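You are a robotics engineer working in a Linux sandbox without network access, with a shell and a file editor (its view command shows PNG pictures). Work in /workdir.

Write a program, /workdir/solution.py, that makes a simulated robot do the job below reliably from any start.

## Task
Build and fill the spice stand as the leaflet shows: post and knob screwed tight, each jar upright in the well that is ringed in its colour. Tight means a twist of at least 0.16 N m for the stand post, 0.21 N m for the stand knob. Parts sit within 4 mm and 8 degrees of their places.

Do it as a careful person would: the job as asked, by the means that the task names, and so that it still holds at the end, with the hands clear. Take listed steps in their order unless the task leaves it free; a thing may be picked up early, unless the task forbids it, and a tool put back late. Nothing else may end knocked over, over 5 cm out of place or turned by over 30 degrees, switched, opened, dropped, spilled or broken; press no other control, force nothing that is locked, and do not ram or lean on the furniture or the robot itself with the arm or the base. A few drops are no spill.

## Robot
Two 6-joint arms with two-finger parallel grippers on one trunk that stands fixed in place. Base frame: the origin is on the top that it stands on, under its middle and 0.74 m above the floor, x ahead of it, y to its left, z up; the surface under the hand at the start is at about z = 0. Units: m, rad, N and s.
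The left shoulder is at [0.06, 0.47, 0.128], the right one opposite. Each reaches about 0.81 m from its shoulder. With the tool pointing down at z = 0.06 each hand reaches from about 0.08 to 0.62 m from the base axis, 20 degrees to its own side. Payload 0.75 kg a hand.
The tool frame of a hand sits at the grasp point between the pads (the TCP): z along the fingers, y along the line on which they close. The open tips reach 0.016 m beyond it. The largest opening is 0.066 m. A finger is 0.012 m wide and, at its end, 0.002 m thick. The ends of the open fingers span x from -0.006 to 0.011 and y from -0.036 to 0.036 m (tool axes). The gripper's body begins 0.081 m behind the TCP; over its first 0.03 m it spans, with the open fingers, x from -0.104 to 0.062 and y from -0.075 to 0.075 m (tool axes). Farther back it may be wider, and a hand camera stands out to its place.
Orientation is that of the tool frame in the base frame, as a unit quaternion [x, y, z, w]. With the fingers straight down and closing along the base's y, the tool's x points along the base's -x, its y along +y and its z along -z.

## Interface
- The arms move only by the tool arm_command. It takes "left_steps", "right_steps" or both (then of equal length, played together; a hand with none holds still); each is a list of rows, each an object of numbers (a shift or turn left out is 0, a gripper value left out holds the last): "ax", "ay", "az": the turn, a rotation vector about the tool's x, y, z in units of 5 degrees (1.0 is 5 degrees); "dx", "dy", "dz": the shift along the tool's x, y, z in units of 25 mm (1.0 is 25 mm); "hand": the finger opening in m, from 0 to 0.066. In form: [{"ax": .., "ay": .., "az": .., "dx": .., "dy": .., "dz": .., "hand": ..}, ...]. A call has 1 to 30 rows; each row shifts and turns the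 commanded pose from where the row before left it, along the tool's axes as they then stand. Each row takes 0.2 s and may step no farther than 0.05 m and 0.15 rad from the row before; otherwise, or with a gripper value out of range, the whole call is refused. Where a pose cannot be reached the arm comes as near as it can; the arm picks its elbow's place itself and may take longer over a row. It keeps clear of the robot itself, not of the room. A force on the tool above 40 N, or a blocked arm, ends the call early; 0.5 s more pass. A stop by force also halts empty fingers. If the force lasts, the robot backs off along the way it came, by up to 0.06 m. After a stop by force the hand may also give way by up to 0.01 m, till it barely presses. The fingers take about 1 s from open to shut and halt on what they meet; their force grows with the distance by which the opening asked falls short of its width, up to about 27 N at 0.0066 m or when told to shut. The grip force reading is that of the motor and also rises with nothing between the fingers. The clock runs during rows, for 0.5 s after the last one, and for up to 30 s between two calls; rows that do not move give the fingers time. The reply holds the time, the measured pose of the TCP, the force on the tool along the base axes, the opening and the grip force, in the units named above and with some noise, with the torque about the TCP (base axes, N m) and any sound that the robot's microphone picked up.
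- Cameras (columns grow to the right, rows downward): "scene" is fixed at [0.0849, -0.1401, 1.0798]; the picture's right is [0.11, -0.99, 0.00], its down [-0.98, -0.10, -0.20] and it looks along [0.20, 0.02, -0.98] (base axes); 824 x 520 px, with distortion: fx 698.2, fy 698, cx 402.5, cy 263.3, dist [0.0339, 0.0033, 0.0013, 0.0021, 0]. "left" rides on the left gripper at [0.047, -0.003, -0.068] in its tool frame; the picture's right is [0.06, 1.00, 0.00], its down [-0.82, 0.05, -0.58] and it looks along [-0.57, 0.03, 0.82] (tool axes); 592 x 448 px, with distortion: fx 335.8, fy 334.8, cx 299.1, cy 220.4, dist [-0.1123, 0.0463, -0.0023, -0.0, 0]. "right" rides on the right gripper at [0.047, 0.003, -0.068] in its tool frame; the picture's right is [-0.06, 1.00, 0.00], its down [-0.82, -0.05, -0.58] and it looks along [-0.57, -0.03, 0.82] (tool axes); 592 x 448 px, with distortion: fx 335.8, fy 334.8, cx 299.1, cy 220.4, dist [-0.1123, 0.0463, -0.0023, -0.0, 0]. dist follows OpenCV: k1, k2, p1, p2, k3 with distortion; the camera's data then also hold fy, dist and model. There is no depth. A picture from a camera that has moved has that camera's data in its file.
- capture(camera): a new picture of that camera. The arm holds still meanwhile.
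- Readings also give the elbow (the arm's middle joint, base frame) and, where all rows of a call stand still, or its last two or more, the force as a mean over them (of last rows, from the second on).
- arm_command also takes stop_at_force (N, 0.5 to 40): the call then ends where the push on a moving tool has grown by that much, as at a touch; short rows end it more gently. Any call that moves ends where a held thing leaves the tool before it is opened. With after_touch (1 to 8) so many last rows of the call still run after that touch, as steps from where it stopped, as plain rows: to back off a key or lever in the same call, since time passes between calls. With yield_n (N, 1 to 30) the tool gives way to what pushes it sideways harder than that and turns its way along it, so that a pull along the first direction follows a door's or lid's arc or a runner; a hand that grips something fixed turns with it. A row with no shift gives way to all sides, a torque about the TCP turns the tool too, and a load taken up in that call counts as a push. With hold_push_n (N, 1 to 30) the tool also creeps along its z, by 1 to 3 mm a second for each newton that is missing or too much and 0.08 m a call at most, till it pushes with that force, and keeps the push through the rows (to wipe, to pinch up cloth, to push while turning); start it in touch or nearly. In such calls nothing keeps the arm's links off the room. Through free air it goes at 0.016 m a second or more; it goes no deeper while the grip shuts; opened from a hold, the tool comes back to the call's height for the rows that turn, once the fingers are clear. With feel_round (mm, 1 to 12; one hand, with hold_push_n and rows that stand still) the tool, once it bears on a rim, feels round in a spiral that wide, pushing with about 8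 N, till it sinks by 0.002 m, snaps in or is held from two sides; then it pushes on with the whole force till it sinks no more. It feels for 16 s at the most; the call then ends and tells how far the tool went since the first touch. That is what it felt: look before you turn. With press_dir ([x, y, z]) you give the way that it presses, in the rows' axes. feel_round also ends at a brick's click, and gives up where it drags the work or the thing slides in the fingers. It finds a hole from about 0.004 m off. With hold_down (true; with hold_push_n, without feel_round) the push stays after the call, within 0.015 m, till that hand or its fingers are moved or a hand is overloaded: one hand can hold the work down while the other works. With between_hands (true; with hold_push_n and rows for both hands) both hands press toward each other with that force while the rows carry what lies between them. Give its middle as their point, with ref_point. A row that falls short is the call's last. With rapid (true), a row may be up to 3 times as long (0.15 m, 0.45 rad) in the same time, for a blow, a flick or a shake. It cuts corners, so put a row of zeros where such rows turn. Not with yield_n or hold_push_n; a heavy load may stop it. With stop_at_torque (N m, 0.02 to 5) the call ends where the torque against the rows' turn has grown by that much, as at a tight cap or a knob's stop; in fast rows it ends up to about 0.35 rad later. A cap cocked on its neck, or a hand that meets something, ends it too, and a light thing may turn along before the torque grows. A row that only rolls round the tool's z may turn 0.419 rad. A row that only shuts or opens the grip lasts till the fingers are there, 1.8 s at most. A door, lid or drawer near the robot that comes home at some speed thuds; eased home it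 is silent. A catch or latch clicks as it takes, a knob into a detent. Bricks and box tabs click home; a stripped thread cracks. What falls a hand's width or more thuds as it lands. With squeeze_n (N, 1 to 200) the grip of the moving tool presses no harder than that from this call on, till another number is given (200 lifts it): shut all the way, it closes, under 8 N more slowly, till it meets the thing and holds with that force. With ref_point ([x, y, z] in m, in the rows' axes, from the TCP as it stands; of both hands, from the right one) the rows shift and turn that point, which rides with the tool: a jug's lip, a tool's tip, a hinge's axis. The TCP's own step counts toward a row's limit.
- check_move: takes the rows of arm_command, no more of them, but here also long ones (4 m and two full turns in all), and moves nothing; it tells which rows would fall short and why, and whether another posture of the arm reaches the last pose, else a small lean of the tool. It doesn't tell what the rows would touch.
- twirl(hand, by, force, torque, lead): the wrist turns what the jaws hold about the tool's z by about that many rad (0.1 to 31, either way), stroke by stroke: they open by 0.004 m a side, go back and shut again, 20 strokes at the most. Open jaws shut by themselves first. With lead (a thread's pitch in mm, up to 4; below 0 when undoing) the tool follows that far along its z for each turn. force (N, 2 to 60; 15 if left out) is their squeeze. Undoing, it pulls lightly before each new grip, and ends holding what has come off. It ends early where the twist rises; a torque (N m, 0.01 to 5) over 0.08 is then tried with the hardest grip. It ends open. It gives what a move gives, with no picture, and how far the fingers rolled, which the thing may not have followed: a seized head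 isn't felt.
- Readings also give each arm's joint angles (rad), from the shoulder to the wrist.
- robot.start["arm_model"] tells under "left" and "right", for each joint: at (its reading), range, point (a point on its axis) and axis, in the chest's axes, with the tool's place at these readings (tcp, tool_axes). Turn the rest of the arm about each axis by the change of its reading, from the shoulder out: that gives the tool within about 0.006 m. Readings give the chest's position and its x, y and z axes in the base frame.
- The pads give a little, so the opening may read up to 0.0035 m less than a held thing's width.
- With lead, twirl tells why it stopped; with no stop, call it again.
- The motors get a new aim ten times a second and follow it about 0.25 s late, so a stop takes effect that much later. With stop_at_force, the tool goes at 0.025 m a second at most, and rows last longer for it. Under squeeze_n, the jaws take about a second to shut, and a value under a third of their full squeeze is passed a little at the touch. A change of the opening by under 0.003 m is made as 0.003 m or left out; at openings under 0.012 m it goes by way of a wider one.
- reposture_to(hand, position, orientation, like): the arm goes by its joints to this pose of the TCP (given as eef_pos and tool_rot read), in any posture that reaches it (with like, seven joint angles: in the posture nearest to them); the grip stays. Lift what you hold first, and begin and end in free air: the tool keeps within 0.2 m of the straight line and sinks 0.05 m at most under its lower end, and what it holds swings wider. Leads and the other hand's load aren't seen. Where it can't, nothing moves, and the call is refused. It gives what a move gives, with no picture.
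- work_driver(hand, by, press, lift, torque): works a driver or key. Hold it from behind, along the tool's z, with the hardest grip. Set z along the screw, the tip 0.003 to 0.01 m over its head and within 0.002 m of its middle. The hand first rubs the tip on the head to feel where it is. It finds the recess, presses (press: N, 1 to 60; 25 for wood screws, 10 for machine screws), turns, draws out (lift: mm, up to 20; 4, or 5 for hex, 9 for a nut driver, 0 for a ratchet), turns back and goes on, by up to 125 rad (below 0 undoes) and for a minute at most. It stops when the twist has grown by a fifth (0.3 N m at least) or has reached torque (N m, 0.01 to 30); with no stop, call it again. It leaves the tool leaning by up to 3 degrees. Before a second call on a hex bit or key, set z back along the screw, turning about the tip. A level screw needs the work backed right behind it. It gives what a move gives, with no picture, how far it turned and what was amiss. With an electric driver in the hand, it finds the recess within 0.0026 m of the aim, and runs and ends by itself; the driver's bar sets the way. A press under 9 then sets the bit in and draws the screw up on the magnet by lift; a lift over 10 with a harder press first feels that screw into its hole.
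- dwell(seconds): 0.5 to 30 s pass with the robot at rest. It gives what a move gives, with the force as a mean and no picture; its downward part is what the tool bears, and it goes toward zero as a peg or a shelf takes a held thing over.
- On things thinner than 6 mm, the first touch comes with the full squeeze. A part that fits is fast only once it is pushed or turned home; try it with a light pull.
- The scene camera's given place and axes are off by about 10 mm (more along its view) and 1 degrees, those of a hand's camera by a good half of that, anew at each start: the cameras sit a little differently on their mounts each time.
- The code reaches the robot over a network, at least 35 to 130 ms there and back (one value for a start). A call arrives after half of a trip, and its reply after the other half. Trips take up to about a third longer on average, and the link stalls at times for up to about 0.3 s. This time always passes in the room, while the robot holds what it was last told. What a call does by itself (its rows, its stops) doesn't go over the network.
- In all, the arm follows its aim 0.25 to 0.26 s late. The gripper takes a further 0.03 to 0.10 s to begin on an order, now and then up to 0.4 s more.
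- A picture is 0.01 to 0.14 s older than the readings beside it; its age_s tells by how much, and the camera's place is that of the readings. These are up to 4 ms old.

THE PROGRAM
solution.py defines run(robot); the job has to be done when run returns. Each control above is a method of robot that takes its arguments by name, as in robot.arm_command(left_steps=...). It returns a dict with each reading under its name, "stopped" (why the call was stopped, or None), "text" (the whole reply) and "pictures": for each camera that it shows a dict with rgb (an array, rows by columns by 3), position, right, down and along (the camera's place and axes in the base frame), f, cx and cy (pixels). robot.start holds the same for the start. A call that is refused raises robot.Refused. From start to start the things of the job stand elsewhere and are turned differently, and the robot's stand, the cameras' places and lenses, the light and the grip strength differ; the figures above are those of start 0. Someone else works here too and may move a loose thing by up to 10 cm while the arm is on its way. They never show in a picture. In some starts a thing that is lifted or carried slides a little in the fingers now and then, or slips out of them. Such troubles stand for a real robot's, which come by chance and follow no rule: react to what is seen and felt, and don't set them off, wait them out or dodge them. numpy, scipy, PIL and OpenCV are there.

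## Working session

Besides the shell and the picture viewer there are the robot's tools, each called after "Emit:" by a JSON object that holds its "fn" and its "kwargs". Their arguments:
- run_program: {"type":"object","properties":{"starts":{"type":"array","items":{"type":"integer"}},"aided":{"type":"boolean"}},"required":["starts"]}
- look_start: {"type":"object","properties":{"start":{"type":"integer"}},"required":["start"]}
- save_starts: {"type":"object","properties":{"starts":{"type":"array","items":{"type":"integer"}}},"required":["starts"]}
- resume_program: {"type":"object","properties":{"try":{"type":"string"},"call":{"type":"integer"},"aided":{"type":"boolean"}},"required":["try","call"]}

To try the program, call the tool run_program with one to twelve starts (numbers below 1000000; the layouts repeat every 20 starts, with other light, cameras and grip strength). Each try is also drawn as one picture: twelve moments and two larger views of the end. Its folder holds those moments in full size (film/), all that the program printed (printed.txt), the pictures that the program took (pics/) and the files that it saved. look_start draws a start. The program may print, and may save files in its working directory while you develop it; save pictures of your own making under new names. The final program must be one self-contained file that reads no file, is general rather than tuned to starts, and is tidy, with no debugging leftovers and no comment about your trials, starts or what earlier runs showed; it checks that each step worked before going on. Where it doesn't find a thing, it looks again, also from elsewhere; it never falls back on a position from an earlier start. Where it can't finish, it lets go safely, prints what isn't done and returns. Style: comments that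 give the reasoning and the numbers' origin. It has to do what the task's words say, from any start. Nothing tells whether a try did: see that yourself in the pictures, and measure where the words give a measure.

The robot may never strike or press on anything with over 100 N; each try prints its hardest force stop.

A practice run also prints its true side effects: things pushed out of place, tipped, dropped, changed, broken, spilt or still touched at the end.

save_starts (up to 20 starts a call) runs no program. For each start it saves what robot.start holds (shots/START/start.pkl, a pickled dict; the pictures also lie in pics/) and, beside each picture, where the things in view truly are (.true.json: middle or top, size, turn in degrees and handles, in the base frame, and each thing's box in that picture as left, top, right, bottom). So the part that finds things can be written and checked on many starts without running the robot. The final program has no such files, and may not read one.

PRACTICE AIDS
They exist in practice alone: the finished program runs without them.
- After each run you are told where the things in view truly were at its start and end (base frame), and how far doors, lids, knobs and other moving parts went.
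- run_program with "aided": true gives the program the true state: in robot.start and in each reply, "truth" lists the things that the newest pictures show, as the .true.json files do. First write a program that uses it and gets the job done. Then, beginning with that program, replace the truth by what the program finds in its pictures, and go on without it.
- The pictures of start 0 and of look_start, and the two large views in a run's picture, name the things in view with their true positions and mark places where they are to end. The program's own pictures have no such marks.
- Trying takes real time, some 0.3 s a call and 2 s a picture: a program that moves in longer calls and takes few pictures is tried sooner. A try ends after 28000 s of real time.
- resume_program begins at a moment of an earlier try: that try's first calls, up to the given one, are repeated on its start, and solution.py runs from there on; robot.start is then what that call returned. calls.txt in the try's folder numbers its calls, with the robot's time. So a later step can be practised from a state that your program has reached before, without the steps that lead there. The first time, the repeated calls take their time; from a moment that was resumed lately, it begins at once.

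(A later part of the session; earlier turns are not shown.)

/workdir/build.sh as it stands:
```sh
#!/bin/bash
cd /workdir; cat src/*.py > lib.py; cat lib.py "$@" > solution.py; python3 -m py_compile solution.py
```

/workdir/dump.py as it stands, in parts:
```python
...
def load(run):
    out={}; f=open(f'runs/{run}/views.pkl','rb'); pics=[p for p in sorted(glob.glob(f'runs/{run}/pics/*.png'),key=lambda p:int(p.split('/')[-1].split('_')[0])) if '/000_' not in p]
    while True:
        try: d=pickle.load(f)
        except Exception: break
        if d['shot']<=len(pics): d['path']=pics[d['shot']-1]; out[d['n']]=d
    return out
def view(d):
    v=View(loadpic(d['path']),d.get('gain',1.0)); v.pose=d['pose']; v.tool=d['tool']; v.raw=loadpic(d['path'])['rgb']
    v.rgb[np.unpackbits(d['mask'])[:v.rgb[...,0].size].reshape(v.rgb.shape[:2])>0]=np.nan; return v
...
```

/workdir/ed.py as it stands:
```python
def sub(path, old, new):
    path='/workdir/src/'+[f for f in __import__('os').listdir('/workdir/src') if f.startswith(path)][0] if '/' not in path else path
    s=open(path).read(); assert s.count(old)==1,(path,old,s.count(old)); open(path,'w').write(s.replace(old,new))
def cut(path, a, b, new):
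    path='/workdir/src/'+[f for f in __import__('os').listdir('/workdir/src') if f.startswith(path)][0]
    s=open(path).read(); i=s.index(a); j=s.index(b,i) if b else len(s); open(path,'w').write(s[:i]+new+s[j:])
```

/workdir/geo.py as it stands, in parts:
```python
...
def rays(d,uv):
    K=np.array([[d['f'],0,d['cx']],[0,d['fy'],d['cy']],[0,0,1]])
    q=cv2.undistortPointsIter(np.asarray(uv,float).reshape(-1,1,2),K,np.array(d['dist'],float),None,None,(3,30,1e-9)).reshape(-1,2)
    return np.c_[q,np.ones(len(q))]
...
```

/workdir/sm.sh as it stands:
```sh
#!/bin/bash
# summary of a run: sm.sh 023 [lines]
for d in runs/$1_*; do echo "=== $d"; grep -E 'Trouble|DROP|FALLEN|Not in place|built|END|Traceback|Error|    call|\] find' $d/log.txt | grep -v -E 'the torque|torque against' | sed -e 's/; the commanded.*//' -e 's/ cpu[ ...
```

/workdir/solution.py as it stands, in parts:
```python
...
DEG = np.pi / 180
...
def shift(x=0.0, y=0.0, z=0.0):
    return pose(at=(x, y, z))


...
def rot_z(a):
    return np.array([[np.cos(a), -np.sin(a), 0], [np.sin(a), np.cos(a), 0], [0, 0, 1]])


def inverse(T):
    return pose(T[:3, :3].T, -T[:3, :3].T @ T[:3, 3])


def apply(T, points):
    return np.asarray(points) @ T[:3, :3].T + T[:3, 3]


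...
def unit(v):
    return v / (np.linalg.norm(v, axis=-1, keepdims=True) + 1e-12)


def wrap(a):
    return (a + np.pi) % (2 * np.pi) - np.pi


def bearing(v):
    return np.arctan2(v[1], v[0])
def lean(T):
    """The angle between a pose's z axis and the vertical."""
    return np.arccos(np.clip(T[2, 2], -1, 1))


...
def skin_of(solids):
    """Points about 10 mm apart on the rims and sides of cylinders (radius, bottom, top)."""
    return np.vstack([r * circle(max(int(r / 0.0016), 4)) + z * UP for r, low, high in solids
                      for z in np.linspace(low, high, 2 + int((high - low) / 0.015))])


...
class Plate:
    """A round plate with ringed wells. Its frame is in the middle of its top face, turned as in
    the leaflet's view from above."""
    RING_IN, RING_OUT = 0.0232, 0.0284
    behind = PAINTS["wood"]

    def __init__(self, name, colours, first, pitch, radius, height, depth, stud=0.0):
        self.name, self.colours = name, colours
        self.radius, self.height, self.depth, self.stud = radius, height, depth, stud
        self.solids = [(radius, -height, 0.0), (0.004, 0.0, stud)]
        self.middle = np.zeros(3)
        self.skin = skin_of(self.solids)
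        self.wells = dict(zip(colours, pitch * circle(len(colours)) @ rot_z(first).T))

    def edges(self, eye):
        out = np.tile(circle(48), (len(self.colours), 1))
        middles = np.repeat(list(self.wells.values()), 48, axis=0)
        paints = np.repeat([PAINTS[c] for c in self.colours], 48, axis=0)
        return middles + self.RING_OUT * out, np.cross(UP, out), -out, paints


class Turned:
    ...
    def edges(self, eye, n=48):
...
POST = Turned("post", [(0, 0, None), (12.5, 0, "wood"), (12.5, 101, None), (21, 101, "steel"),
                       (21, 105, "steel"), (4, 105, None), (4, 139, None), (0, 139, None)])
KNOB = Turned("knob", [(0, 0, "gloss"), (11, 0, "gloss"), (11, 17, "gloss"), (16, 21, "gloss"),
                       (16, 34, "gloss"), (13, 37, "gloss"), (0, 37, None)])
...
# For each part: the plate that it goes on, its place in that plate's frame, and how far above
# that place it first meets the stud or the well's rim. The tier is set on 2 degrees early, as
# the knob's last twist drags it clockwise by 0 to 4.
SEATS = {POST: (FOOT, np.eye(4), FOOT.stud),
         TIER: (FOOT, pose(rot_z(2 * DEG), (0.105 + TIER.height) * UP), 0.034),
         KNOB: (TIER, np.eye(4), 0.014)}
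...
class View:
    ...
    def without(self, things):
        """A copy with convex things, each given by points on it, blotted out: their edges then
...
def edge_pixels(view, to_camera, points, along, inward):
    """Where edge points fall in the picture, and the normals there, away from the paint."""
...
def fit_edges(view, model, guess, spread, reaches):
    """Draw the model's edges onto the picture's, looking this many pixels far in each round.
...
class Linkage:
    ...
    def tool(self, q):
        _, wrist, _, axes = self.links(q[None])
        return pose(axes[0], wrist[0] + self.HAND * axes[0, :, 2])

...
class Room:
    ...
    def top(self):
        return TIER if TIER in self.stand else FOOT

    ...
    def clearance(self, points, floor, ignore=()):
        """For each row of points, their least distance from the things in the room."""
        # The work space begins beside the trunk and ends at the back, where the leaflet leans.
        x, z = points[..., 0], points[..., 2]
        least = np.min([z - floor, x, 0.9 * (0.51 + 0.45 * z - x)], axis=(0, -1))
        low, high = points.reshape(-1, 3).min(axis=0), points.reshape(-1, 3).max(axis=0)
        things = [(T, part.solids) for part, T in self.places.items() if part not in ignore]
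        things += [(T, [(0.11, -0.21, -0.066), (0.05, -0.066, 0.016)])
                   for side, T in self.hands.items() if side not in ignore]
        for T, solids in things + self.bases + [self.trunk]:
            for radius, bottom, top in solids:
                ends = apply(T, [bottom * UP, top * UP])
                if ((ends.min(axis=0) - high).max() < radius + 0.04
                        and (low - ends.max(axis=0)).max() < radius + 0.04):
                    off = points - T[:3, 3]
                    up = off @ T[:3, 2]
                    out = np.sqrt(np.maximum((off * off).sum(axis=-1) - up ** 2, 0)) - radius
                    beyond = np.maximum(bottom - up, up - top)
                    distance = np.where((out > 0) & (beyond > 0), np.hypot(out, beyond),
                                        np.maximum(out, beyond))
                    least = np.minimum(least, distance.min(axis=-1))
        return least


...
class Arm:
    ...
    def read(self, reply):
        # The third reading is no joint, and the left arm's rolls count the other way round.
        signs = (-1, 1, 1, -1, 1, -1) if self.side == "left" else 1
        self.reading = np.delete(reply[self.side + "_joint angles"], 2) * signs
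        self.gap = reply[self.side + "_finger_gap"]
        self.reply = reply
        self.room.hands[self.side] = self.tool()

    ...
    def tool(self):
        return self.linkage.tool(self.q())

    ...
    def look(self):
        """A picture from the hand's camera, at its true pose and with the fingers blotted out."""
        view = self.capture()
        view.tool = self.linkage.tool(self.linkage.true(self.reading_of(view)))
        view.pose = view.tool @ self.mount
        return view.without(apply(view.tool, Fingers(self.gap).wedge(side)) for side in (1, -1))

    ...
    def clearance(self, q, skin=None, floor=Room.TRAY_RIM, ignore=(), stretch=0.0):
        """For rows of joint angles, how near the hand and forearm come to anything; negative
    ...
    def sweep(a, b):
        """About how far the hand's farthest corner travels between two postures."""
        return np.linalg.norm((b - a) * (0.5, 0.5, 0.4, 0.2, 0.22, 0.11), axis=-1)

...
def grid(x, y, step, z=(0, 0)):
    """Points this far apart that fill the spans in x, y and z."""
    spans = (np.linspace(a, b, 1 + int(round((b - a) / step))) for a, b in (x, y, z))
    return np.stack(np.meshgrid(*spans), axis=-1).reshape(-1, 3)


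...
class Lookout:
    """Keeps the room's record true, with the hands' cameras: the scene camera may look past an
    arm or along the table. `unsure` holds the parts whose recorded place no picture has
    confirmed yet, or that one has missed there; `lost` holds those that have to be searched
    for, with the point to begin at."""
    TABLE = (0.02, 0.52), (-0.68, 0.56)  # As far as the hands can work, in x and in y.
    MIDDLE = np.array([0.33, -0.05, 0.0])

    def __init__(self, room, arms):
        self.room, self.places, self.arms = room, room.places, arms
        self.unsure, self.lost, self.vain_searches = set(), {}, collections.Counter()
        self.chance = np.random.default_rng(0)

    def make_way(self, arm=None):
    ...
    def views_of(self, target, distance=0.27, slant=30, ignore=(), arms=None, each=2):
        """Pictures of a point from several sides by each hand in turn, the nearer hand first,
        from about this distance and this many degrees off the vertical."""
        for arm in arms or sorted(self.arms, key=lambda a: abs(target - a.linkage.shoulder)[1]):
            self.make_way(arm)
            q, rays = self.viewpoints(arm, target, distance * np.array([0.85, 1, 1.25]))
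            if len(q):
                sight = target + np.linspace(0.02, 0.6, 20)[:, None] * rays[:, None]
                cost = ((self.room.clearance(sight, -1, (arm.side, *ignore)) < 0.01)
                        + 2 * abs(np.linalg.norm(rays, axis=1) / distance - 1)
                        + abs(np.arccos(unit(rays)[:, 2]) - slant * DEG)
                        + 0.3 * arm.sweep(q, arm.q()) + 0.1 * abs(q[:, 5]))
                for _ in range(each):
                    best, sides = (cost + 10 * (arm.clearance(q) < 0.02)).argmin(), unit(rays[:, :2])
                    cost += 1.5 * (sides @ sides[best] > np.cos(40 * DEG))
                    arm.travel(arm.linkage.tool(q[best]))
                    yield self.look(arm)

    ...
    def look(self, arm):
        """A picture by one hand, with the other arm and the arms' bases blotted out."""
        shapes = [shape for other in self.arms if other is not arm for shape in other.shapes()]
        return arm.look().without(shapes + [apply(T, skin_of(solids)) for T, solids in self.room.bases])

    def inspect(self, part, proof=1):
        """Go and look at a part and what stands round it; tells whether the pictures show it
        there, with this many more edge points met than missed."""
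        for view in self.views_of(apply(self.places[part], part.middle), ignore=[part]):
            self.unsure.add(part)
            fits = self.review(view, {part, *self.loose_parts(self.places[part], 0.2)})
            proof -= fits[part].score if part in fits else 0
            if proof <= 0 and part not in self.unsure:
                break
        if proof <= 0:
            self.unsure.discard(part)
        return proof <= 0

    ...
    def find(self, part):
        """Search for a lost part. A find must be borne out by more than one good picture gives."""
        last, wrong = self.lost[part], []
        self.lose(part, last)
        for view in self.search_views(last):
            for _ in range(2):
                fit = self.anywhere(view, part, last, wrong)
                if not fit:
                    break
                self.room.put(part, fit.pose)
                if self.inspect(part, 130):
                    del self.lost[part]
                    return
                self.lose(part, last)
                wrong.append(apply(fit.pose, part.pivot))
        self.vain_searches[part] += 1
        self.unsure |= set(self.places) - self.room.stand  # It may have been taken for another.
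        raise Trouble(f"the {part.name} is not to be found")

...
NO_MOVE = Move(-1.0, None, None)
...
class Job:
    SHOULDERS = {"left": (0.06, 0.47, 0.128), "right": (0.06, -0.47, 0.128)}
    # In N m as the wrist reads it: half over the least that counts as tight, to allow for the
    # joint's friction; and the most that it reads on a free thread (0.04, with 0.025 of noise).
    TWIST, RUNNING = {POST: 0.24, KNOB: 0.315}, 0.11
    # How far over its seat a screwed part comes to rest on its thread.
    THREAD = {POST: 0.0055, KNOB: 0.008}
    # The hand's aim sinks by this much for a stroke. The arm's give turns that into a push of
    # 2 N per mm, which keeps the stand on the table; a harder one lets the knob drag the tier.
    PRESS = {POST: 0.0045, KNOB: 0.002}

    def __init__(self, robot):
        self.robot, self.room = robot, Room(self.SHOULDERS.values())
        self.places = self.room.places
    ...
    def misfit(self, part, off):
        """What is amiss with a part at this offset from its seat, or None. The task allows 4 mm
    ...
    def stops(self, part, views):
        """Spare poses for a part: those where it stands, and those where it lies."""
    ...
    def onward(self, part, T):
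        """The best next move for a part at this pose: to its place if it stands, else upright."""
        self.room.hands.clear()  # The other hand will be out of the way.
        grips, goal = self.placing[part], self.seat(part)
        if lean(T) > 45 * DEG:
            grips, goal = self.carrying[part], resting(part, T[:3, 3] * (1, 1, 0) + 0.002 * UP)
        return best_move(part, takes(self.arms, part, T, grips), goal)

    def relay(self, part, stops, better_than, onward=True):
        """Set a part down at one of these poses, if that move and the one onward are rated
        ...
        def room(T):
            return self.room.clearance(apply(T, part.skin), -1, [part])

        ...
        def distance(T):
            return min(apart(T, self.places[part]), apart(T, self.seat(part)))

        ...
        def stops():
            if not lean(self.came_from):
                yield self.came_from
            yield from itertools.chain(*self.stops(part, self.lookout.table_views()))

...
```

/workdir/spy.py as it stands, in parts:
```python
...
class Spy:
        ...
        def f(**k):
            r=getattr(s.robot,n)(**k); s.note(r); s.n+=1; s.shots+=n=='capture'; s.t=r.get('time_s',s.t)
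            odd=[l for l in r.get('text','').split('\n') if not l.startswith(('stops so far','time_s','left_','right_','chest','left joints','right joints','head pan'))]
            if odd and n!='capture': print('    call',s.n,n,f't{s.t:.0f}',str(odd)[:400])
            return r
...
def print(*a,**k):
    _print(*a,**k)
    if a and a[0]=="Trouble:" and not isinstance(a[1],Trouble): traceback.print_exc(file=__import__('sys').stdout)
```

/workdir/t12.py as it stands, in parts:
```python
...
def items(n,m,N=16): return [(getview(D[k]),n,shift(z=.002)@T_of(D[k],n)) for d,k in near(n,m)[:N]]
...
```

```bash
cd /workdir && python3 - <<'E'
from ed import *
sub('e_','''        # The work space begins beside the trunk and ends at the back, where the leaflet leans.
        x, z = points[..., 0], points[..., 2]
        least = np.min([z - floor, x, 0.9 * (0.51 + 0.45 * z - x)], axis=(0, -1))
''','''        # The work space begins beside the trunk and ends at the back, where the leaflet leans. A
        # wall runs close past the left arm's base, up to 5 degrees askew.
        x, y, z = np.moveaxis(points, -1, 0)
        least = np.min([z - floor, x, 0.9 * (0.51 + 0.45 * z - x), 0.6 - 0.09 * x - y], axis=(0, -1))
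''')
sub('g_','TABLE = (0.02, 0.52), (-0.68, 0.56)','TABLE = (0.02, 0.52), (-0.68, 0.54)')
sub('g_','''        """Go and look at a part and what stands round it; tells whether the pictures show it
        there, with this many more edge points met than missed."""''','''        """Go and look at a part and what stands round it; tells whether the pictures show it
        there, with this many more edge points met than missed. One picture counts 60 at most."""''')
sub('g_','proof -= fits[part].score if part in fits else 0','proof -= min(fits[part].score, 60) if part in fits else 0')
sub('g_','A find must be borne out by more than one good picture gives.','A find must be borne out by at least two more pictures.')
sub('g_','self.inspect(part, 130)','self.inspect(part, 85)')
sub('i_','''    # In N m as the wrist reads it: half over the least that counts as tight, to allow for the
    # joint's friction; and the most that it reads on a free thread (0.04, with 0.025 of noise).
    TWIST, RUNNING = {POST: 0.24, KNOB: 0.315}, 0.11
''','''    # The wrist reads 0.05 N m on a free thread, with 0.025 of noise. A part is tight once five
    # readings have passed its TWIST, which leaves it near 0.28 N m. A tighter knob would screw the
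    # post on further, and the tier round with it.
    TWIST, RUNNING = {POST: 0.24, KNOB: 0.275}, 0.11
''')
sub('b_','''The tier is set on 2 degrees early, as
# the knob's last twist drags it clockwise by 0 to 4.''','''The tier is set on a degree early, as
# the knob's last twist takes it a little way along.''')
sub('b_','rot_z(2 * DEG)','rot_z(1 * DEG)')
E
./build.sh; awk 'length>100{print FILENAME": "FNR": "$0}' src/*.py; python3 -m pyflakes solution.py 2>&1 | head
```

```text
src/c_vision.py: 133:     at, normal = edge_pixels(view, lambda p: apply(T, p + shifts[:, None]), *fingers.edges(None)[:3])
src/c_vision.py: 138:     return max((fit_edges(view, fingers, guess @ shift(*s), [0.01] * 3 + [0.008] * 3, (9, 6, 3, 1.5))
src/e_room.py: 68:         least = np.min([z - floor, x, 0.9 * (0.51 + 0.45 * z - x), 0.6 - 0.09 * x - y], axis=(0, -1))
src/f_arm.py: 106:             need = np.minimum(ends[0] + 0.3 * self.sweep(start, q), ends[1] + 0.3 * self.sweep(q, goal))
src/f_arm.py: 107:             return (self.clearance(q, skin, stretch=stretch) >= np.minimum(need - 0.002, self.MARGIN)).all()
src/f_arm.py: 113:             T = self.linkage.tool(start + self.chance.choice([0, 0, 0.3, 0.5, 0.7, 1, 1]) * (goal - start))
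src/f_arm.py: 131:         return min(ways, key=lambda w: self.sweep(np.array([start] + w), np.array(w + [goal])).sum()) + [goal]
src/f_arm.py: 151:             hand=self.side, position=T[:3, 3].tolist(), like=self.reply[self.side + "_joint angles"],
src/g_lookout.py: 188:         rest = view.without(apply(T, p.skin) for p, T in self.places.items() if isinstance(p, Turned)
src/g_lookout.py: 256:                     best, sides = (cost + 10 * (arm.clearance(q) < 0.02)).argmin(), unit(rays[:, :2])
src/g_lookout.py: 271:         return arm.look().without(shapes + [apply(T, skin_of(solids)) for T, solids in self.room.bases])
src/g_lookout.py: 289:         spots = sorted(grid((0.2, 0.44), (-0.6, 0.48), 0.24), key=lambda p: np.linalg.norm(p - last))
src/i_job.py: 185:         amiss = self.misfit(part, inverse((on.pose if on else self.places[plate]) @ place) @ fit.pose)
src/i_job.py: 352:                 stops = [T for T in itertools.chain(*self.stops(other, views)) if distance(T) > 0.11]
src/i_job.py: 378:         rating, arm, grip = self.onward(part, self.places[part]) if lean(off) < 45 * DEG else NO_MOVE
python3.13: No module named pyflakes
```

```bash
cd /workdir && python3 - <<'E'
from ed import *
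sub('c_','''    at, normal = edge_pixels(view, lambda p: apply(T, p + shifts[:, None]), *fingers.edges(None)[:3])
''','''    edges = fingers.edges(None)[:3]
    at, normal = edge_pixels(view, lambda p: apply(T, p + shifts[:, None]), *edges)
''')
sub('c_','''    return max((fit_edges(view, fingers, guess @ shift(*s), [0.01] * 3 + [0.008] * 3, (9, 6, 3, 1.5))
                for s in shifts[np.argsort(-ratings)[:4]]), key=lambda f: f.hits)
''','''    spread = [0.01] * 3 + [0.008] * 3
    return max((fit_edges(view, fingers, guess @ shift(*s), spread, (9, 6, 3, 1.5))
                for s in shifts[np.argsort(-ratings)[:4]]), key=lambda f: f.hits)
''')
sub('e_','''        least = np.min([z - floor, x, 0.9 * (0.51 + 0.45 * z - x), 0.6 - 0.09 * x - y], axis=(0, -1))
''','''        bounds = [z - floor, x, 0.9 * (0.51 + 0.45 * z - x), 0.6 - 0.09 * x - y]
        least = np.min(bounds, axis=(0, -1))
''')
sub('f_','''            need = np.minimum(ends[0] + 0.3 * self.sweep(start, q), ends[1] + 0.3 * self.sweep(q, goal))
            return (self.clearance(q, skin, stretch=stretch) >= np.minimum(need - 0.002, self.MARGIN)).all()
''','''            need = np.minimum(ends[0] + 0.3 * self.sweep(start, q),
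                              ends[1] + 0.3 * self.sweep(q, goal))
            need = np.minimum(need - 0.002, self.MARGIN)
            return (self.clearance(q, skin, stretch=stretch) >= need).all()

        def length(corners):
            return self.sweep(np.array([start] + corners), np.array(corners + [goal])).sum()
''')
sub('f_','''            T = self.linkage.tool(start + self.chance.choice([0, 0, 0.3, 0.5, 0.7, 1, 1]) * (goal - start))
''','''            share = self.chance.choice([0, 0, 0.3, 0.5, 0.7, 1, 1])
            T = self.linkage.tool(start + share * (goal - start))
''')
sub('f_','''min(ways, key=lambda w: self.sweep(np.array([start] + w), np.array(w + [goal])).sum()) + [goal]''','''min(ways, key=length) + [goal]''')
sub('f_','''            hand=self.side, position=T[:3, 3].tolist(), like=self.reply[self.side + "_joint angles"],
            orientation=Rotation.from_matrix(T[:3, :3]).as_quat().tolist()))
''','''            hand=self.side, position=T[:3, 3].tolist(),
            orientation=Rotation.from_matrix(T[:3, :3]).as_quat().tolist(),
            like=self.reply[self.side + "_joint angles"]))
''')
sub('g_','''        rest = view.without(apply(T, p.skin) for p, T in self.places.items() if isinstance(p, Turned)
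                            and (p not in self.room.stand or SEATS[p][0] is self.room.top()))
''','''        others = [p for p in self.places if isinstance(p, Turned)
                  and (p not in self.room.stand or SEATS[p][0] is self.room.top())]
        rest = view.without(apply(self.places[p], p.skin) for p in others)
''')
sub('g_','''                for _ in range(each):
                    best, sides = (cost + 10 * (arm.clearance(q) < 0.02)).argmin(), unit(rays[:, :2])
''','''                sides = unit(rays[:, :2])
                for _ in range(each):
                    best = (cost + 10 * (arm.clearance(q) < 0.02)).argmin()
''')
sub('g_','''        return arm.look().without(shapes + [apply(T, skin_of(solids)) for T, solids in self.room.bases])
''','''        shapes += [apply(T, skin_of(solids)) for T, solids in self.room.bases]
        return arm.look().without(shapes)
''')
sub('g_','''        spots = sorted(grid((0.2, 0.44), (-0.6, 0.48), 0.24), key=lambda p: np.linalg.norm(p - last))
        yield from self.views_of(last * (1, 1, 0), 0.33, self.chance.uniform(10, 25))
        for target in spots:
''','''        spots = grid((0.2, 0.44), (-0.6, 0.42), 0.24)
        yield from self.views_of(last * (1, 1, 0), 0.33, self.chance.uniform(10, 25))
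        for target in sorted(spots, key=lambda spot: np.linalg.norm(spot - last)):
''')
sub('i_','''        amiss = self.misfit(part, inverse((on.pose if on else self.places[plate]) @ place) @ fit.pose)
''','''        seat = (on.pose if on else self.places[plate]) @ place
        amiss = self.misfit(part, inverse(seat) @ fit.pose)
''')
sub('i_','''                stops = [T for T in itertools.chain(*self.stops(other, views)) if distance(T) > 0.11]
                if self.relay(other, stops, 0.0, onward=False):
''','''                stops = itertools.chain(*self.stops(other, views))
                if self.relay(other, [T for T in stops if distance(T) > 0.11], 0.0, onward=False):
''')
sub('i_','''        rating, arm, grip = self.onward(part, self.places[part]) if lean(off) < 45 * DEG else NO_MOVE
''','''        standing = lean(off) < 45 * DEG
        rating, arm, grip = self.onward(part, self.places[part]) if standing else NO_MOVE
''')
E
./build.sh; awk 'length>100{print FILENAME": "FNR": "$0}' src/*.py
python3 - <<'E'
import ast,re,pickle,collections
src=open('/workdir/solution.py').read(); t=ast.parse(src)
names=[n.name for n in ast.walk(t) if isinstance(n,(ast.FunctionDef,ast.ClassDef))]
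names+=[x.id for n in ast.walk(t) if isinstance(n,ast.Assign) for y in n.targets for x in ast.walk(y) if isinstance(x,ast.Name)]
names+=[x.attr for n in ast.walk(t) if isinstance(n,ast.Assign) for y in n.targets for x in ast.walk(y) if isinstance(x,ast.Attribute)]
print([n for n in set(names) if len(re.findall(r'\b'+n+r'\b',src))<2])
for s in range(20):
    d=pickle.load(open(f'/workdir/shots/{s}/start.pkl','rb')); print(s,d['left_eef_pos'],end=' ')
E
./build.sh spy.py
```

```text
['RING_IN', 'wrap']
0 [0.3836, 0.229, 0.2196] 1 [0.3014, 0.1863, 0.2589] 2 [0.2844, 0.212, 0.298] 3 [0.3995, 0.4452, 0.2624] 4 [0.2827, 0.3093, 0.349] 5 [0.3206, 0.2688, 0.2855] 6 [0.3284, 0.3233, 0.3151] 7 [0.2847, 0.2115, 0.3037] 8 [0.2748, 0.2232, 0.3082] 9 [0.3304, 0.2576, 0.2913] 10 [0.3149, 0.2765, 0.3151] 11 [0.2894, 0.2055, 0.284] 12 [0.3071, 0.2849, 0.3256] 13 [0.3564, 0.3985, 0.2919] 14 [0.3664, 0.3319, 0.2712] 15 [0.2912, 0.2023, 0.2987] 16 [0.2816, 0.3104, 0.3192] 17 [0.3403, 0.2944, 0.25] 18 [0.4263, 0.4215, 0.2442] 19 [0.3121, 0.4862, 0.2814] 
```

```bash
cd /workdir && python3 - <<'E'
from ed import *
sub('b_','    RING_IN, RING_OUT = 0.0232, 0.0284\n','    RING_OUT = 0.0284  # The rings are 5 mm wide.\n')
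sub('a_','''def wrap(a):
    return (a + np.pi) % (2 * np.pi) - np.pi


''','')
E
./build.sh spy.py; rm -rf src_c; cp -r src src_c; grep -c . solution.py
```

```text
1869
```

Emit:
{"fn": "run_program", "kwargs": {"starts": [134,135,136,137,138,139,148,149], "aided": true}}

```text
start 134: the program ran to its end; ended at 1401 s after 805 calls; force stops 0; side effects: none; picture: runs/028_start134/film.png
truly, at the start (base frame, m): spice stand foot middle [0.332, -0.112, 0.022], turned -86.0 degrees; spice tier middle [0.335, -0.455, 0.014], turned -68.0 degrees; green oregano jar middle [0.32, 0.158, 0.042], turned 4.0 degrees; white sea salt jar middle [0.233, 0.217, 0.042], turned 11.0 degrees; red paprika jar middle [0.406, 0.1, 0.042], turned 18.0 degrees; blue thyme jar middle [0.295, 0.3, 0.042], turned 25.0 degrees; yellow mustard jar middle [0.381, 0.242, 0.042], turned 4.0 degrees; brown cumin jar middle [0.258, 0.075, 0.042], turned 11.0 degrees; orange cayenne jar middle [0.221, 0.287, 0.042], turned 18.0 degrees; purple sage jar middle [0.332, 0.088, 0.042], turned 25.0 degrees; black allspice jar middle [0.246, 0.146, 0.042], turned 4.0 degrees; teal parsley jar middle [0.369, 0.313, 0.042], turned 11.0 degrees; pink ginger jar middle [0.307, 0.229, 0.042], turned 18.0 degrees; stand post middle [0.396, -0.318, 0.074], turned -93.0 degrees; spice leaflet middle [0.599, -0.043, 0.133], turned -90.0 degrees; pale blue jar tray middle [0.313, 0.194, 0.006], turned -80.0 degrees
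truly, at the end (base frame, m): spice stand foot middle [0.324, -0.113, 0.022], turned -82.0 degrees; spice tier middle [0.323, -0.112, 0.143], turned -81.0 degrees; green oregano jar middle [0.333, -0.177, 0.048], turned -24.0 degrees; white sea salt jar middle [0.384, -0.137, 0.048], turned 44.0 degrees; yellow mustard jar middle [0.263, -0.089, 0.048], turned 20.0 degrees; brown cumin jar middle [0.272, -0.152, 0.048], turned -45.0 degrees; orange cayenne jar middle [0.38, -0.102, 0.176], turned -28.0 degrees; purple sage jar middle [0.332, -0.057, 0.176], turned -12.0 degrees; black allspice jar middle [0.273, -0.087, 0.176], turned -12.0 degrees; teal parsley jar middle [0.283, -0.151, 0.176], turned -65.0 degrees; pink ginger jar middle [0.349, -0.163, 0.176], turned -28.0 degrees; stand knob middle [0.324, -0.113, 0.172], turned -91.0 degrees; cream parts tray middle [0.337, -0.415, 0.01], turned -93.0 degrees; pale blue jar tray middle [0.313, 0.194, 0.006], turned -80.0 degrees

start 135: the program ran to its end; ended at 1283 s after 806 calls; force stops 0; side effects: none; picture: runs/028_start135/film.png
truly, at the start (base frame, m): spice stand foot middle [0.332, -0.112, 0.022], turned -86.0 degrees; spice tier middle [0.341, -0.437, 0.014], turned -62.0 degrees; green oregano jar middle [0.324, 0.173, 0.042], turned 0.0 degrees; white sea salt jar middle [0.242, 0.237, 0.042], turned 7.0 degrees; red paprika jar middle [0.405, 0.108, 0.042], turned 14.0 degrees; blue thyme jar middle [0.31, 0.316, 0.042], turned 21.0 degrees; yellow mustard jar middle [0.392, 0.252, 0.042], turned 0.0 degrees; brown cumin jar middle [0.256, 0.094, 0.042], turned 7.0 degrees; orange cayenne jar middle [0.235, 0.309, 0.042], turned 14.0 degrees; purple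 sage jar middle [0.331, 0.101, 0.042], turned 21.0 degrees; black allspice jar middle [0.249, 0.166, 0.042], turned 0.0 degrees; teal parsley jar middle [0.385, 0.323, 0.042], turned 7.0 degrees; pink ginger jar middle [0.317, 0.244, 0.042], turned 14.0 degrees; stand post middle [0.389, -0.294, 0.074], turned -87.0 degrees; stand knob middle [0.279, -0.3, 0.023], turned -87.0 degrees; pale blue jar tray middle [0.32, 0.209, 0.006], turned -84.0 degrees
truly, at the end (base frame, m): spice stand foot middle [0.33, -0.113, 0.022], turned -85.0 degrees; spice tier middle [0.33, -0.113, 0.143], turned -88.0 degrees; green oregano jar middle [0.336, -0.178, 0.048], turned -30.0 degrees; white sea salt jar middle [0.389, -0.142, 0.048], turned -35.0 degrees; blue thyme jar middle [0.324, -0.049, 0.048], turned -39.0 degrees; yellow mustard jar middle [0.27, -0.086, 0.048], turned -16.0 degrees; brown cumin jar middle [0.276, -0.15, 0.048], turned -52.0 degrees; orange cayenne jar middle [0.388, -0.11, 0.176], turned -50.0 degrees; purple sage jar middle [0.345, -0.058, 0.176], turned -19.0 degrees; black allspice jar middle [0.283, -0.083, 0.176], turned -4.0 degrees; teal parsley jar middle [0.287, -0.148, 0.176], turned -86.0 degrees; pink ginger jar middle [0.35, -0.165, 0.176], turned -34.0 degrees; stand knob middle [0.33, -0.113, 0.172], turned -92.0 degrees; cream parts tray middle [0.339, -0.397, 0.01], turned -87.0 degrees; pale blue jar tray middle [0.32, 0.209, 0.006], turned -84.0 degrees

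start 136: the program ran to its end; ended at 1121 s after 673 calls; force stops 0; side effects: none; picture: runs/028_start136/film.png
truly, at the start (base frame, m): spice stand foot middle [0.332, -0.012, 0.022], turned -86.0 degrees; spice tier middle [0.355, -0.366, 0.014], turned -64.0 degrees; green oregano jar middle [0.337, 0.267, 0.042], turned -6.0 degrees; white sea salt jar middle [0.262, 0.339, 0.042], turned 1.0 degrees; red paprika jar middle [0.412, 0.196, 0.042], turned 8.0 degrees; blue thyme jar middle [0.336, 0.411, 0.042], turned 15.0 degrees; yellow mustard jar middle [0.412, 0.34, 0.042], turned -6.0 degrees; brown cumin jar middle [0.262, 0.195, 0.042], turned 1.0 degrees; orange cayenne jar middle [0.261, 0.411, 0.042], turned 8.0 degrees; purple sage jar middle [0.337, 0.195, 0.042], turned 15.0 degrees; black allspice jar middle [0.262, 0.267, 0.042], turned -6.0 degrees; teal parsley jar middle [0.411, 0.412, 0.042], turned 1.0 degrees; pink ginger jar middle [0.337, 0.339, 0.042], turned 8.0 degrees; stand post middle [0.407, -0.225, 0.074], turned -89.0 degrees; stand knob middle [0.297, -0.227, 0.023], turned -89.0 degrees; cream parts tray middle [0.354, -0.326, 0.01], turned -89.0 degrees
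truly, at the end (base frame, m): spice stand foot middle [0.328, -0.019, 0.022], turned -87.0 degrees; spice tier middle [0.328, -0.019, 0.143], turned -87.0 degrees; green oregano jar middle [0.333, -0.085, 0.048], turned -82.0 degrees; yellow mustard jar middle [0.27, 0.01, 0.048], turned -21.0 degrees; brown cumin jar middle [0.274, -0.056, 0.048], turned 2.0 degrees; orange cayenne jar middle [0.385, -0.018, 0.176], turned -52.0 degrees; purple sage jar middle [0.343, 0.036, 0.176], turned -46.0 degrees; black allspice jar middle [0.282, 0.012, 0.176], turned -21.0 degrees; teal parsley jar middle [0.285, -0.054, 0.176], turned -30.0 degrees; pink ginger jar middle [0.349, -0.073, 0.176], turned -22.0 degrees; stand knob middle [0.328, -0.019, 0.172], turned -149.0 degrees; cream parts tray middle [0.354, -0.326, 0.01], turned -89.0 degrees; pale blue jar tray middle [0.337, 0.303, 0.006], turned -90.0 degrees

start 137: the program ran to its end; ended at 1222 s after 761 calls; force stops 0; side effects: none; picture: runs/028_start137/film.png
truly, at the start (base frame, m): spice stand foot middle [0.338, -0.113, 0.022], turned -86.0 degrees; spice tier middle [0.336, -0.474, 0.014], turned -55.0 degrees; green oregano jar middle [0.345, 0.143, 0.042], turned -7.0 degrees; white sea salt jar middle [0.272, 0.217, 0.042], turned 0.0 degrees; red paprika jar middle [0.418, 0.069, 0.042], turned 7.0 degrees; blue thyme jar middle [0.348, 0.287, 0.042], turned 14.0 degrees; yellow mustard jar middle [0.422, 0.213, 0.042], turned -7.0 degrees; brown cumin jar middle [0.268, 0.073, 0.042], turned 0.0 degrees; orange cayenne jar middle [0.273, 0.289, 0.042], turned 7.0 degrees; purple sage jar middle [0.343, 0.071, 0.042], turned 14.0 degrees; black allspice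 jar middle [0.27, 0.145, 0.042], turned -7.0 degrees; teal parsley jar middle [0.423, 0.285, 0.042], turned 0.0 degrees; pink ginger jar middle [0.347, 0.215, 0.042], turned 7.0 degrees; stand post middle [0.367, -0.327, 0.074], turned -80.0 degrees; pale blue jar tray middle [0.346, 0.179, 0.006], turned -91.0 degrees; spice leaflet middle [0.606, -0.105, 0.133], turned -88.0 degrees
truly, at the end (base frame, m): spice stand foot middle [0.337, -0.114, 0.022], turned -85.0 degrees; spice tier middle [0.336, -0.114, 0.143], turned -87.0 degrees; green oregano jar middle [0.344, -0.179, 0.048], turned -52.0 degrees; white sea salt jar middle [0.397, -0.142, 0.048], turned 74.0 degrees; blue thyme jar middle [0.331, -0.049, 0.048], turned -45.0 degrees; yellow mustard jar middle [0.277, -0.087, 0.048], turned -97.0 degrees; brown cumin jar middle [0.284, -0.152, 0.048], turned -30.0 degrees; orange cayenne jar middle [0.393, -0.11, 0.176], turned -36.0 degrees; purple sage jar middle [0.351, -0.059, 0.176], turned -59.0 degrees; black allspice jar middle [0.288, -0.084, 0.176], turned -21.0 degrees; teal parsley jar middle [0.292, -0.15, 0.176], turned -74.0 degrees; pink ginger jar middle [0.355, -0.168, 0.176], turned -22.0 degrees; stand knob middle [0.336, -0.114, 0.172], turned -84.0 degrees; cream parts tray middle [0.33, -0.435, 0.01], turned -80.0 degrees; pale blue jar tray middle [0.346, 0.179, 0.006], turned -91.0 degrees

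start 138: the program ran to its end; ended at 1316 s after 828 calls; force stops 0; side effects: none; picture: runs/028_start138/film.png
truly, at the start (base frame, m): spice stand foot middle [0.332, -0.112, 0.022], turned -86.0 degrees; spice tier middle [0.341, -0.454, 0.014], turned -65.0 degrees; green oregano jar middle [0.319, 0.174, 0.042], turned -5.0 degrees; white sea salt jar middle [0.242, 0.245, 0.042], turned 2.0 degrees; red paprika jar middle [0.395, 0.104, 0.042], turned 9.0 degrees; blue thyme jar middle [0.316, 0.318, 0.042], turned 16.0 degrees; yellow mustard jar middle [0.392, 0.248, 0.042], turned -5.0 degrees; brown cumin jar middle [0.245, 0.101, 0.042], turned 2.0 degrees; orange cayenne jar middle [0.241, 0.317, 0.042], turned 9.0 degrees; purple sage jar middle [0.32, 0.102, 0.042], turned 16.0 degrees; black allspice jar middle [0.244, 0.173, 0.042], turned -5.0 degrees; teal parsley jar middle [0.391, 0.32, 0.042], turned 2.0 degrees; pink ginger jar middle [0.317, 0.246, 0.042], turned 9.0 degrees; stand post middle [0.395, -0.313, 0.074], turned -90.0 degrees; stand knob middle [0.285, -0.314, 0.023], turned -90.0 degrees; pale blue jar tray middle [0.318, 0.21, 0.006], turned -89.0 degrees
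truly, at the end (base frame, m): spice stand foot middle [0.33, -0.112, 0.022], turned -85.0 degrees; spice tier middle [0.33, -0.113, 0.143], turned -85.0 degrees; green oregano jar middle [0.337, -0.177, 0.048], turned -49.0 degrees; white sea salt jar middle [0.391, -0.14, 0.048], turned -20.0 degrees; red paprika jar middle [0.385, -0.075, 0.048], turned -49.0 degrees; blue thyme jar middle [0.325, -0.047, 0.048], turned -43.0 degrees; yellow mustard jar middle [0.27, -0.084, 0.048], turned -106.0 degrees; brown cumin jar middle [0.277, -0.149, 0.048], turned -56.0 degrees; orange cayenne jar middle [0.388, -0.107, 0.176], turned -81.0 degrees; purple sage jar middle [0.343, -0.056, 0.176], turned -28.0 degrees; black allspice jar middle [0.282, -0.084, 0.176], turned -35.0 degrees; teal parsley jar middle [0.288, -0.149, 0.176], turned -147.0 degrees; pink ginger jar middle [0.352, -0.164, 0.176], turned -41.0 degrees; stand post middle [0.33, -0.112, 0.098], turned -59.0 degrees; stand knob middle [0.33, -0.112, 0.172], turned -106.0 degrees; cream parts tray middle [0.341, -0.414, 0.01], turned -90.0 degrees

start 139: the program ran to its end; ended at 1283 s after 820 calls; force stops 0; side effects: none; picture: runs/028_start139/film.png
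truly, at the start (base frame, m): spice stand foot middle [0.332, -0.012, 0.022], turned -86.0 degrees; spice tier middle [0.348, -0.34, 0.014], turned -61.0 degrees; green oregano jar middle [0.33, 0.262, 0.042], turned 1.0 degrees; white sea salt jar middle [0.247, 0.325, 0.042], turned 8.0 degrees; red paprika jar middle [0.413, 0.199, 0.042], turned 15.0 degrees; blue thyme jar middle [0.314, 0.405, 0.042], turned 22.0 degrees; yellow mustard jar middle [0.396, 0.342, 0.042], turned 1.0 degrees; brown cumin jar middle [0.264, 0.182, 0.042], turned 8.0 degrees; orange cayenne jar middle [0.239, 0.396, 0.042], turned 15.0 degrees; purple sage jar middle [0.339, 0.191, 0.042], turned 22.0 degrees; black allspice jar middle [0.256, 0.253, 0.042], turned 1.0 degrees; teal parsley jar middle [0.388, 0.414, 0.042], turned 8.0 degrees; pink ginger jar middle [0.322, 0.334, 0.042], turned 15.0 degrees; stand post middle [0.392, -0.197, 0.074], turned -86.0 degrees; stand knob middle [0.282, -0.205, 0.023], turned -86.0 degrees; cream parts tray middle [0.345, -0.301, 0.01], turned -86.0 degrees
truly, at the end (base frame, m): spice stand foot middle [0.316, -0.018, 0.022], turned -79.0 degrees; spice tier middle [0.316, -0.017, 0.143], turned -81.0 degrees; blue thyme jar middle [0.303, 0.046, 0.048], turned -48.0 degrees; yellow mustard jar middle [0.254, 0.003, 0.048], turned -7.0 degrees; brown cumin jar middle [0.267, -0.062, 0.048], turned 61.0 degrees; orange cayenne jar middle [0.373, -0.009, 0.176], turned 11.0 degrees; purple sage jar middle [0.324, 0.038, 0.176], turned -21.0 degrees; black allspice jar middle [0.265, 0.007, 0.176], turned -15.0 degrees; teal parsley jar middle [0.275, -0.058, 0.176], turned -34.0 degrees; pink ginger jar middle [0.342, -0.069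, 0.176], turned -17.0 degrees; stand knob middle [0.316, -0.018, 0.172], turned -100.0 degrees; pale blue jar tray middle [0.326, 0.298, 0.006], turned -83.0 degrees; cream parts tray middle [0.345, -0.301, 0.01], turned -86.0 degrees

start 148: the program ran to its end; ended at 1355 s after 840 calls; force stops 0; side effects: none; picture: runs/028_start148/film.png
truly, at the start (base frame, m): spice stand foot middle [0.332, -0.112, 0.022], turned -86.0 degrees; spice tier middle [0.339, -0.444, 0.014], turned -64.0 degrees; green oregano jar middle [0.315, 0.163, 0.042], turned -1.0 degrees; white sea salt jar middle [0.234, 0.228, 0.042], turned 6.0 degrees; red paprika jar middle [0.396, 0.098, 0.042], turned 13.0 degrees; blue thyme jar middle [0.302, 0.307, 0.042], turned 20.0 degrees; yellow mustard jar middle [0.383, 0.242, 0.042], turned -1.0 degrees; brown cumin jar middle [0.247, 0.085, 0.042], turned 6.0 degrees; orange cayenne jar middle [0.227, 0.3, 0.042], turned 13.0 degrees; purple sage jar middle [0.321, 0.092, 0.042], turned 20.0 degrees; black allspice jar middle [0.24, 0.157, 0.042], turned -1.0 degrees; teal parsley jar middle [0.377, 0.313, 0.042], turned 6.0 degrees; pink ginger jar middle [0.309, 0.235, 0.042], turned 13.0 degrees; stand post middle [0.393, -0.303, 0.074], turned -89.0 degrees; stand knob middle [0.283, -0.304, 0.023], turned -89.0 degrees; pale blue jar tray middle [0.312, 0.199, 0.006], turned -85.0 degrees
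truly, at the end (base frame, m): spice stand foot middle [0.329, -0.112, 0.022], turned -85.0 degrees; spice tier middle [0.33, -0.112, 0.143], turned -88.0 degrees; green oregano jar middle [0.336, -0.177, 0.048], turned -55.0 degrees; white sea salt jar middle [0.389, -0.14, 0.048], turned 85.0 degrees; blue thyme jar middle [0.323, -0.046, 0.048], turned -19.0 degrees; yellow mustard jar middle [0.27, -0.085, 0.048], turned -16.0 degrees; brown cumin jar middle [0.276, -0.149, 0.048], turned -37.0 degrees; orange cayenne jar middle [0.388, -0.109, 0.176], turned -79.0 degrees; purple sage jar middle [0.347, -0.057, 0.176], turned -24.0 degrees; black allspice jar middle [0.284, -0.08, 0.176], turned -38.0 degrees; teal parsley jar middle [0.286, -0.148, 0.176], turned -116.0 degrees; pink ginger jar middle [0.35, -0.166, 0.176], turned -77.0 degrees; stand knob middle [0.329, -0.112, 0.172], turned -94.0 degrees; cream parts tray middle [0.339, -0.404, 0.01], turned -89.0 degrees; pale blue jar tray middle [0.312, 0.199, 0.006], turned -85.0 degrees

start 149: the program ran to its end; ended at 1378 s after 830 calls; force stops 0; side effects: none; picture: runs/028_start149/film.png
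truly, at the start (base frame, m): spice stand foot middle [0.332, -0.112, 0.022], turned -86.0 degrees; spice tier middle [0.339, -0.449, 0.014], turned -64.0 degrees; green oregano jar middle [0.332, 0.162, 0.042], turned 1.0 degrees; white sea salt jar middle [0.249, 0.225, 0.042], turned 8.0 degrees; red paprika jar middle [0.414, 0.099, 0.042], turned 15.0 degrees; blue thyme jar middle [0.315, 0.305, 0.042], turned 22.0 degrees; yellow mustard jar middle [0.398, 0.242, 0.042], turned 1.0 degrees; brown cumin jar middle [0.265, 0.082, 0.042], turned 8.0 degrees; orange cayenne jar middle [0.241, 0.296, 0.042], turned 15.0 degrees; purple sage jar middle [0.34, 0.09, 0.042], turned 22.0 degrees; black allspice jar middle [0.257, 0.153, 0.042], turned 1.0 degrees; teal parsley jar middle [0.39, 0.313, 0.042], turned 8.0 degrees; pink ginger jar middle [0.323, 0.233, 0.042], turned 15.0 degrees; stand post middle [0.392, -0.308, 0.074], turned -89.0 degrees; stand knob middle [0.282, -0.31, 0.023], turned -89.0 degrees; pale blue jar tray middle [0.328, 0.198, 0.006], turned -83.0 degrees
truly, at the end (base frame, m): spice stand foot middle [0.331, -0.112, 0.022], turned -86.0 degrees; spice tier middle [0.331, -0.112, 0.143], turned -91.0 degrees; green oregano jar middle [0.337, -0.177, 0.048], turned 19.0 degrees; white sea salt jar middle [0.391, -0.14, 0.048], turned 97.0 degrees; blue thyme jar middle [0.326, -0.047, 0.048], turned -38.0 degrees; yellow mustard jar middle [0.272, -0.084, 0.048], turned 76.0 degrees; brown cumin jar middle [0.277, -0.148, 0.048], turned -37.0 degrees; orange cayenne jar middle [0.389, -0.112, 0.176], turned -31.0 degrees; purple sage jar middle [0.349, -0.058, 0.176], turned 5.0 degrees; black allspice jar middle [0.285, -0.078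, 0.176], turned -30.0 degrees; teal parsley jar middle [0.285, -0.144, 0.176], turned -68.0 degrees; pink ginger jar middle [0.348, -0.165, 0.176], turned -16.0 degrees; stand knob middle [0.331, -0.112, 0.172], turned -95.0 degrees; cream parts tray middle [0.339, -0.409, 0.01], turned -89.0 degrees; pale blue jar tray middle [0.328, 0.197, 0.006], turned -83.0 degrees
```

```bash
cd /workdir; ./sm.sh 028 12; for d in runs/028_*; do python3 - "$d" <<'E'
import sys,re
import numpy as np
d=sys.argv[1]; L=open(d+'/log.txt').read().split('\n')
on=None; ys=[]; fs=[]; rolls={'post':[],'knob':[]}
for l in L:
    if 'tighten' in l: on='knob' if 'knob' in l else 'post'
    m=re.search(r'near foot.*yaw \S+/(\S+)',l)
    if m and (not fs or fs[-1]!=float(m.group(1))): fs.append(float(m.group(1)))
    if on=='knob':
        m=re.search(r'near tier.*yaw \S+/(\S+)',l)
        if m: ys.append(float(m.group(1)))
    m=re.search(r'roll (\S+) -> (\S+) (\S+) (\S+)',l)
    if m: rolls[on].append(float(m.group(3)))
    if 'SEATED knob' in l: break
print(d[5:],'foot',fs,'tier',ys[0],ys[-3:],'\n   post',rolls['post'][-8:],'knob',rolls['knob'][-9:])
E
done
```

```text
=== runs/028_start134
 1 Trouble: not where expected: purple jar
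 1 [221 t407] find purple jar
 1 The stand is built and filled.
 1 END 805 1400.9 216 70.500461401
=== runs/028_start135
 1 Trouble: not where expected: white jar
 1 The stand is built and filled.
 1 END 806 1283.2 213 70.716989357
=== runs/028_start136
 1 Trouble: not where expected: brown jar
 1 The stand is built and filled.
 1 END 673 1121.3 189 61.929299443
=== runs/028_start137
 1 The stand is built and filled.
 1 END 761 1222.2 207 66.460906574
=== runs/028_start138
 1 call 568 arm_command t894 ['stopped in row 4 (left hand): the held thing left the tool
 1 Trouble: the left arm was stopped on its way: stopped in row 4 (left hand): the held thing left the tool
 1 [581 t913] find pink jar
 1 Trouble: not where expected: teal jar
 1 The stand is built and filled.
 1 END 828 1316.2 230 73.430929298
=== runs/028_start139
 1 call 288 arm_command t509 ["stopped in row 2 (right hand): the force on the tool changed by as much as was asked
 1 Trouble: the white jar doesn't go down into its place
 1 The stand is built and filled.
 1 END 820 1283.0 238 67.713291659
=== runs/028_start148
 1 call 292 arm_command t471 ['heard: thud', 'stopped in row 8 (left hand): the held thing left the tool
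 1 Trouble: the left arm was stopped on its way: stopped in row 8 (left hand): the held thing left the tool
 1 [301 t487] find white jar
 1 Trouble: the foot is not where it was
 1 Trouble: not where expected: foot
 1 call 439 arm_command t734 ['stopped in row 6 (right hand): the held thing left the tool
 1 Trouble: the fingers stand 0 mm apart: they don't hold the tier
 1 [446 t746] find tier
 1 The stand is built and filled.
 1 END 840 1354.7 227 85.906461396
=== runs/028_start149
 1 Trouble: not where expected: green jar
 1 [191 t335] find green jar
 1 The stand is built and filled.
 1 END 830 1377.7 228 79.094208682
028_start134 foot [-86.0] tier -86.0 [-81.0, -81.0, -81.0] 
   post [0.26, 0.29, -0.02, 0.31, 0.32, 0.3, 0.33, 0.4] knob [0.03, -0.15, 0.21, 0.18, 0.21, 0.25, 0.31, 0.33, 0.4]
028_start135 foot [-86.0] tier -86.0 [-85.0, -85.0, -88.0] 
   post [-0.19, -0.01, 0.24, 0.26, 0.31, 0.29, 0.32, 0.33] knob [-0.16, 0.18, 0.2, 0.23, 0.27, 0.28, 0.31, 0.33, 0.38]
028_start136 foot [-86.0, -88.0, -87.0] tier -88.0 [-87.0, -87.0, -87.0] 
   post [0.26, 0.24, 0.3, 0.02, 0.32, 0.31, 0.33, 0.37] knob [0.04, 0.06, -0.17, 0.2, 0.21, 0.25, 0.27, 0.3, 0.4]
028_start137 foot [-86.0] tier -88.0 [-87.0, -87.0, -87.0] 
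   post [0.19, 0.28, 0.0, 0.27, 0.31, 0.34, 0.33, 0.33] knob [-0.01, 0.06, -0.18, 0.25, 0.26, 0.26, 0.31, 0.36, 0.43]
028_start138 foot [-86.0, -87.0] tier -86.0 [-85.0, -85.0, -85.0] 
   post [0.02, -0.27, 0.19, 0.33, 0.34, 0.32, 0.31, 0.57] knob [0.06, 0.03, -0.01, -0.19, 0.2, 0.26, 0.29, 0.35, 0.39]
028_start139 foot [-86.0, -87.0, -86.0, -87.0] tier -85.0 [-78.0, -77.0, -81.0] 
   post [-0.24, 0.18, 0.28, 0.33, 0.01, 0.28, 0.31, 0.36] knob [0.03, -0.18, 0.24, 0.27, 0.24, 0.27, 0.28, 0.32, 0.42]
028_start148 foot [-86.0, -87.0, -86.0, -87.0] tier -86.0 [-84.0, -84.0, -88.0] 
   post [0.06, -0.14, 0.02, 0.22, 0.25, 0.31, 0.32, 0.37] knob [0.04, -0.21, 0.22, 0.25, 0.3, 0.29, 0.28, 0.32, 0.31]
028_start149 foot [-86.0] tier -86.0 [-85.0, -85.0, -91.0] 
   post [0.07, 0.08, 0.06, -0.25, 0.18, 0.27, 0.29, 0.35] knob [-0.19, 0.18, 0.27, 0.25, 0.28, 0.31, 0.33, 0.28, 0.34]
```

```bash
cd /workdir && awk '/install white jar/{c++} c==1' runs/028_start139/log.txt | grep -v -E 'near (green|red|blue|yellow|brown|orange|purple|black|teal|pink)' | cut -c1-170 | head -90; grep -o -E 'near foot.*yaw \S+' runs/028_start139/log.txt | sed 's/.*\///' | uniq -c | tr '\n' ' '; grep SEATED runs/028_start139/log.txt
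```

```text
[239 t413 cpu37] install white jar
[239 t413 cpu37] detour white jar
[244 t425 cpu37] relay white jar  
[245 t431 cpu39] pick left white jar tilt20
      248 near white jar shown 1.00 126 0.92 err [-7  0  1] tilt 0.2/0
      251 near white jar shown 1.00 120 0.96 err [-7  0  1] tilt 0.2/0
[253 t444 cpu39] put_aside left [ 0.19  -0.07   0.002]
      256 held [15.9  0.1 61.9] [-0.228 -0.001 -0.974] 68 0.78 gap 0.0384 err [-4  1  1] tilt 6.8/7
      261 near white jar shown 1.00 116 0.85 err [-4  2  1] tilt 0.3/0
      5 -86.0       1 -87.0       4 -86.0      87 -87.0     SEATED post ([0.328, -0.013, 0.098], 0) ([0.328, -0.013, 0.022], -87.0)
    SEATED green jar ([0.332, -0.078, 0.048], 0) ([0.328, -0.013, 0.022], -87.0)
    SEATED brown jar ([0.274, -0.05, 0.048], 0) ([0.328, -0.013, 0.022], -87.0)
    SEATED white jar ([0.389, -0.042, 0.048], 0) ([0.329, -0.013, 0.022], -87.0)
    SEATED yellow jar ([0.271, 0.016, 0.048], 0) ([0.329, -0.013, 0.022], -87.0)
    SEATED red jar ([0.384, 0.023, 0.048], 0) ([0.329, -0.013, 0.022], -87.0)
    SEATED blue jar ([0.325, 0.052, 0.048], 0) ([0.329, -0.013, 0.022], -87.0)
    SEATED tier ([0.329, -0.013, 0.143], 0) ([0.329, -0.013, 0.022], -87.0)
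    SEATED knob ([0.316, -0.018, 0.172], 0) ([0.316, -0.017, 0.143], -81.0)
    SEATED pink jar ([0.342, -0.069, 0.176], 0) ([0.316, -0.017, 0.143], -81.0)
    SEATED teal jar ([0.275, -0.058, 0.176], 0) ([0.316, -0.017, 0.143], -81.0)
    SEATED orange jar ([0.373, -0.01, 0.176], 0) ([0.316, -0.017, 0.143], -81.0)
    SEATED black jar ([0.265, 0.007, 0.176], 0) ([0.316, -0.017, 0.143], -81.0)
    SEATED purple jar ([0.324, 0.038, 0.176], 0) ([0.316, -0.017, 0.143], -81.0)
```

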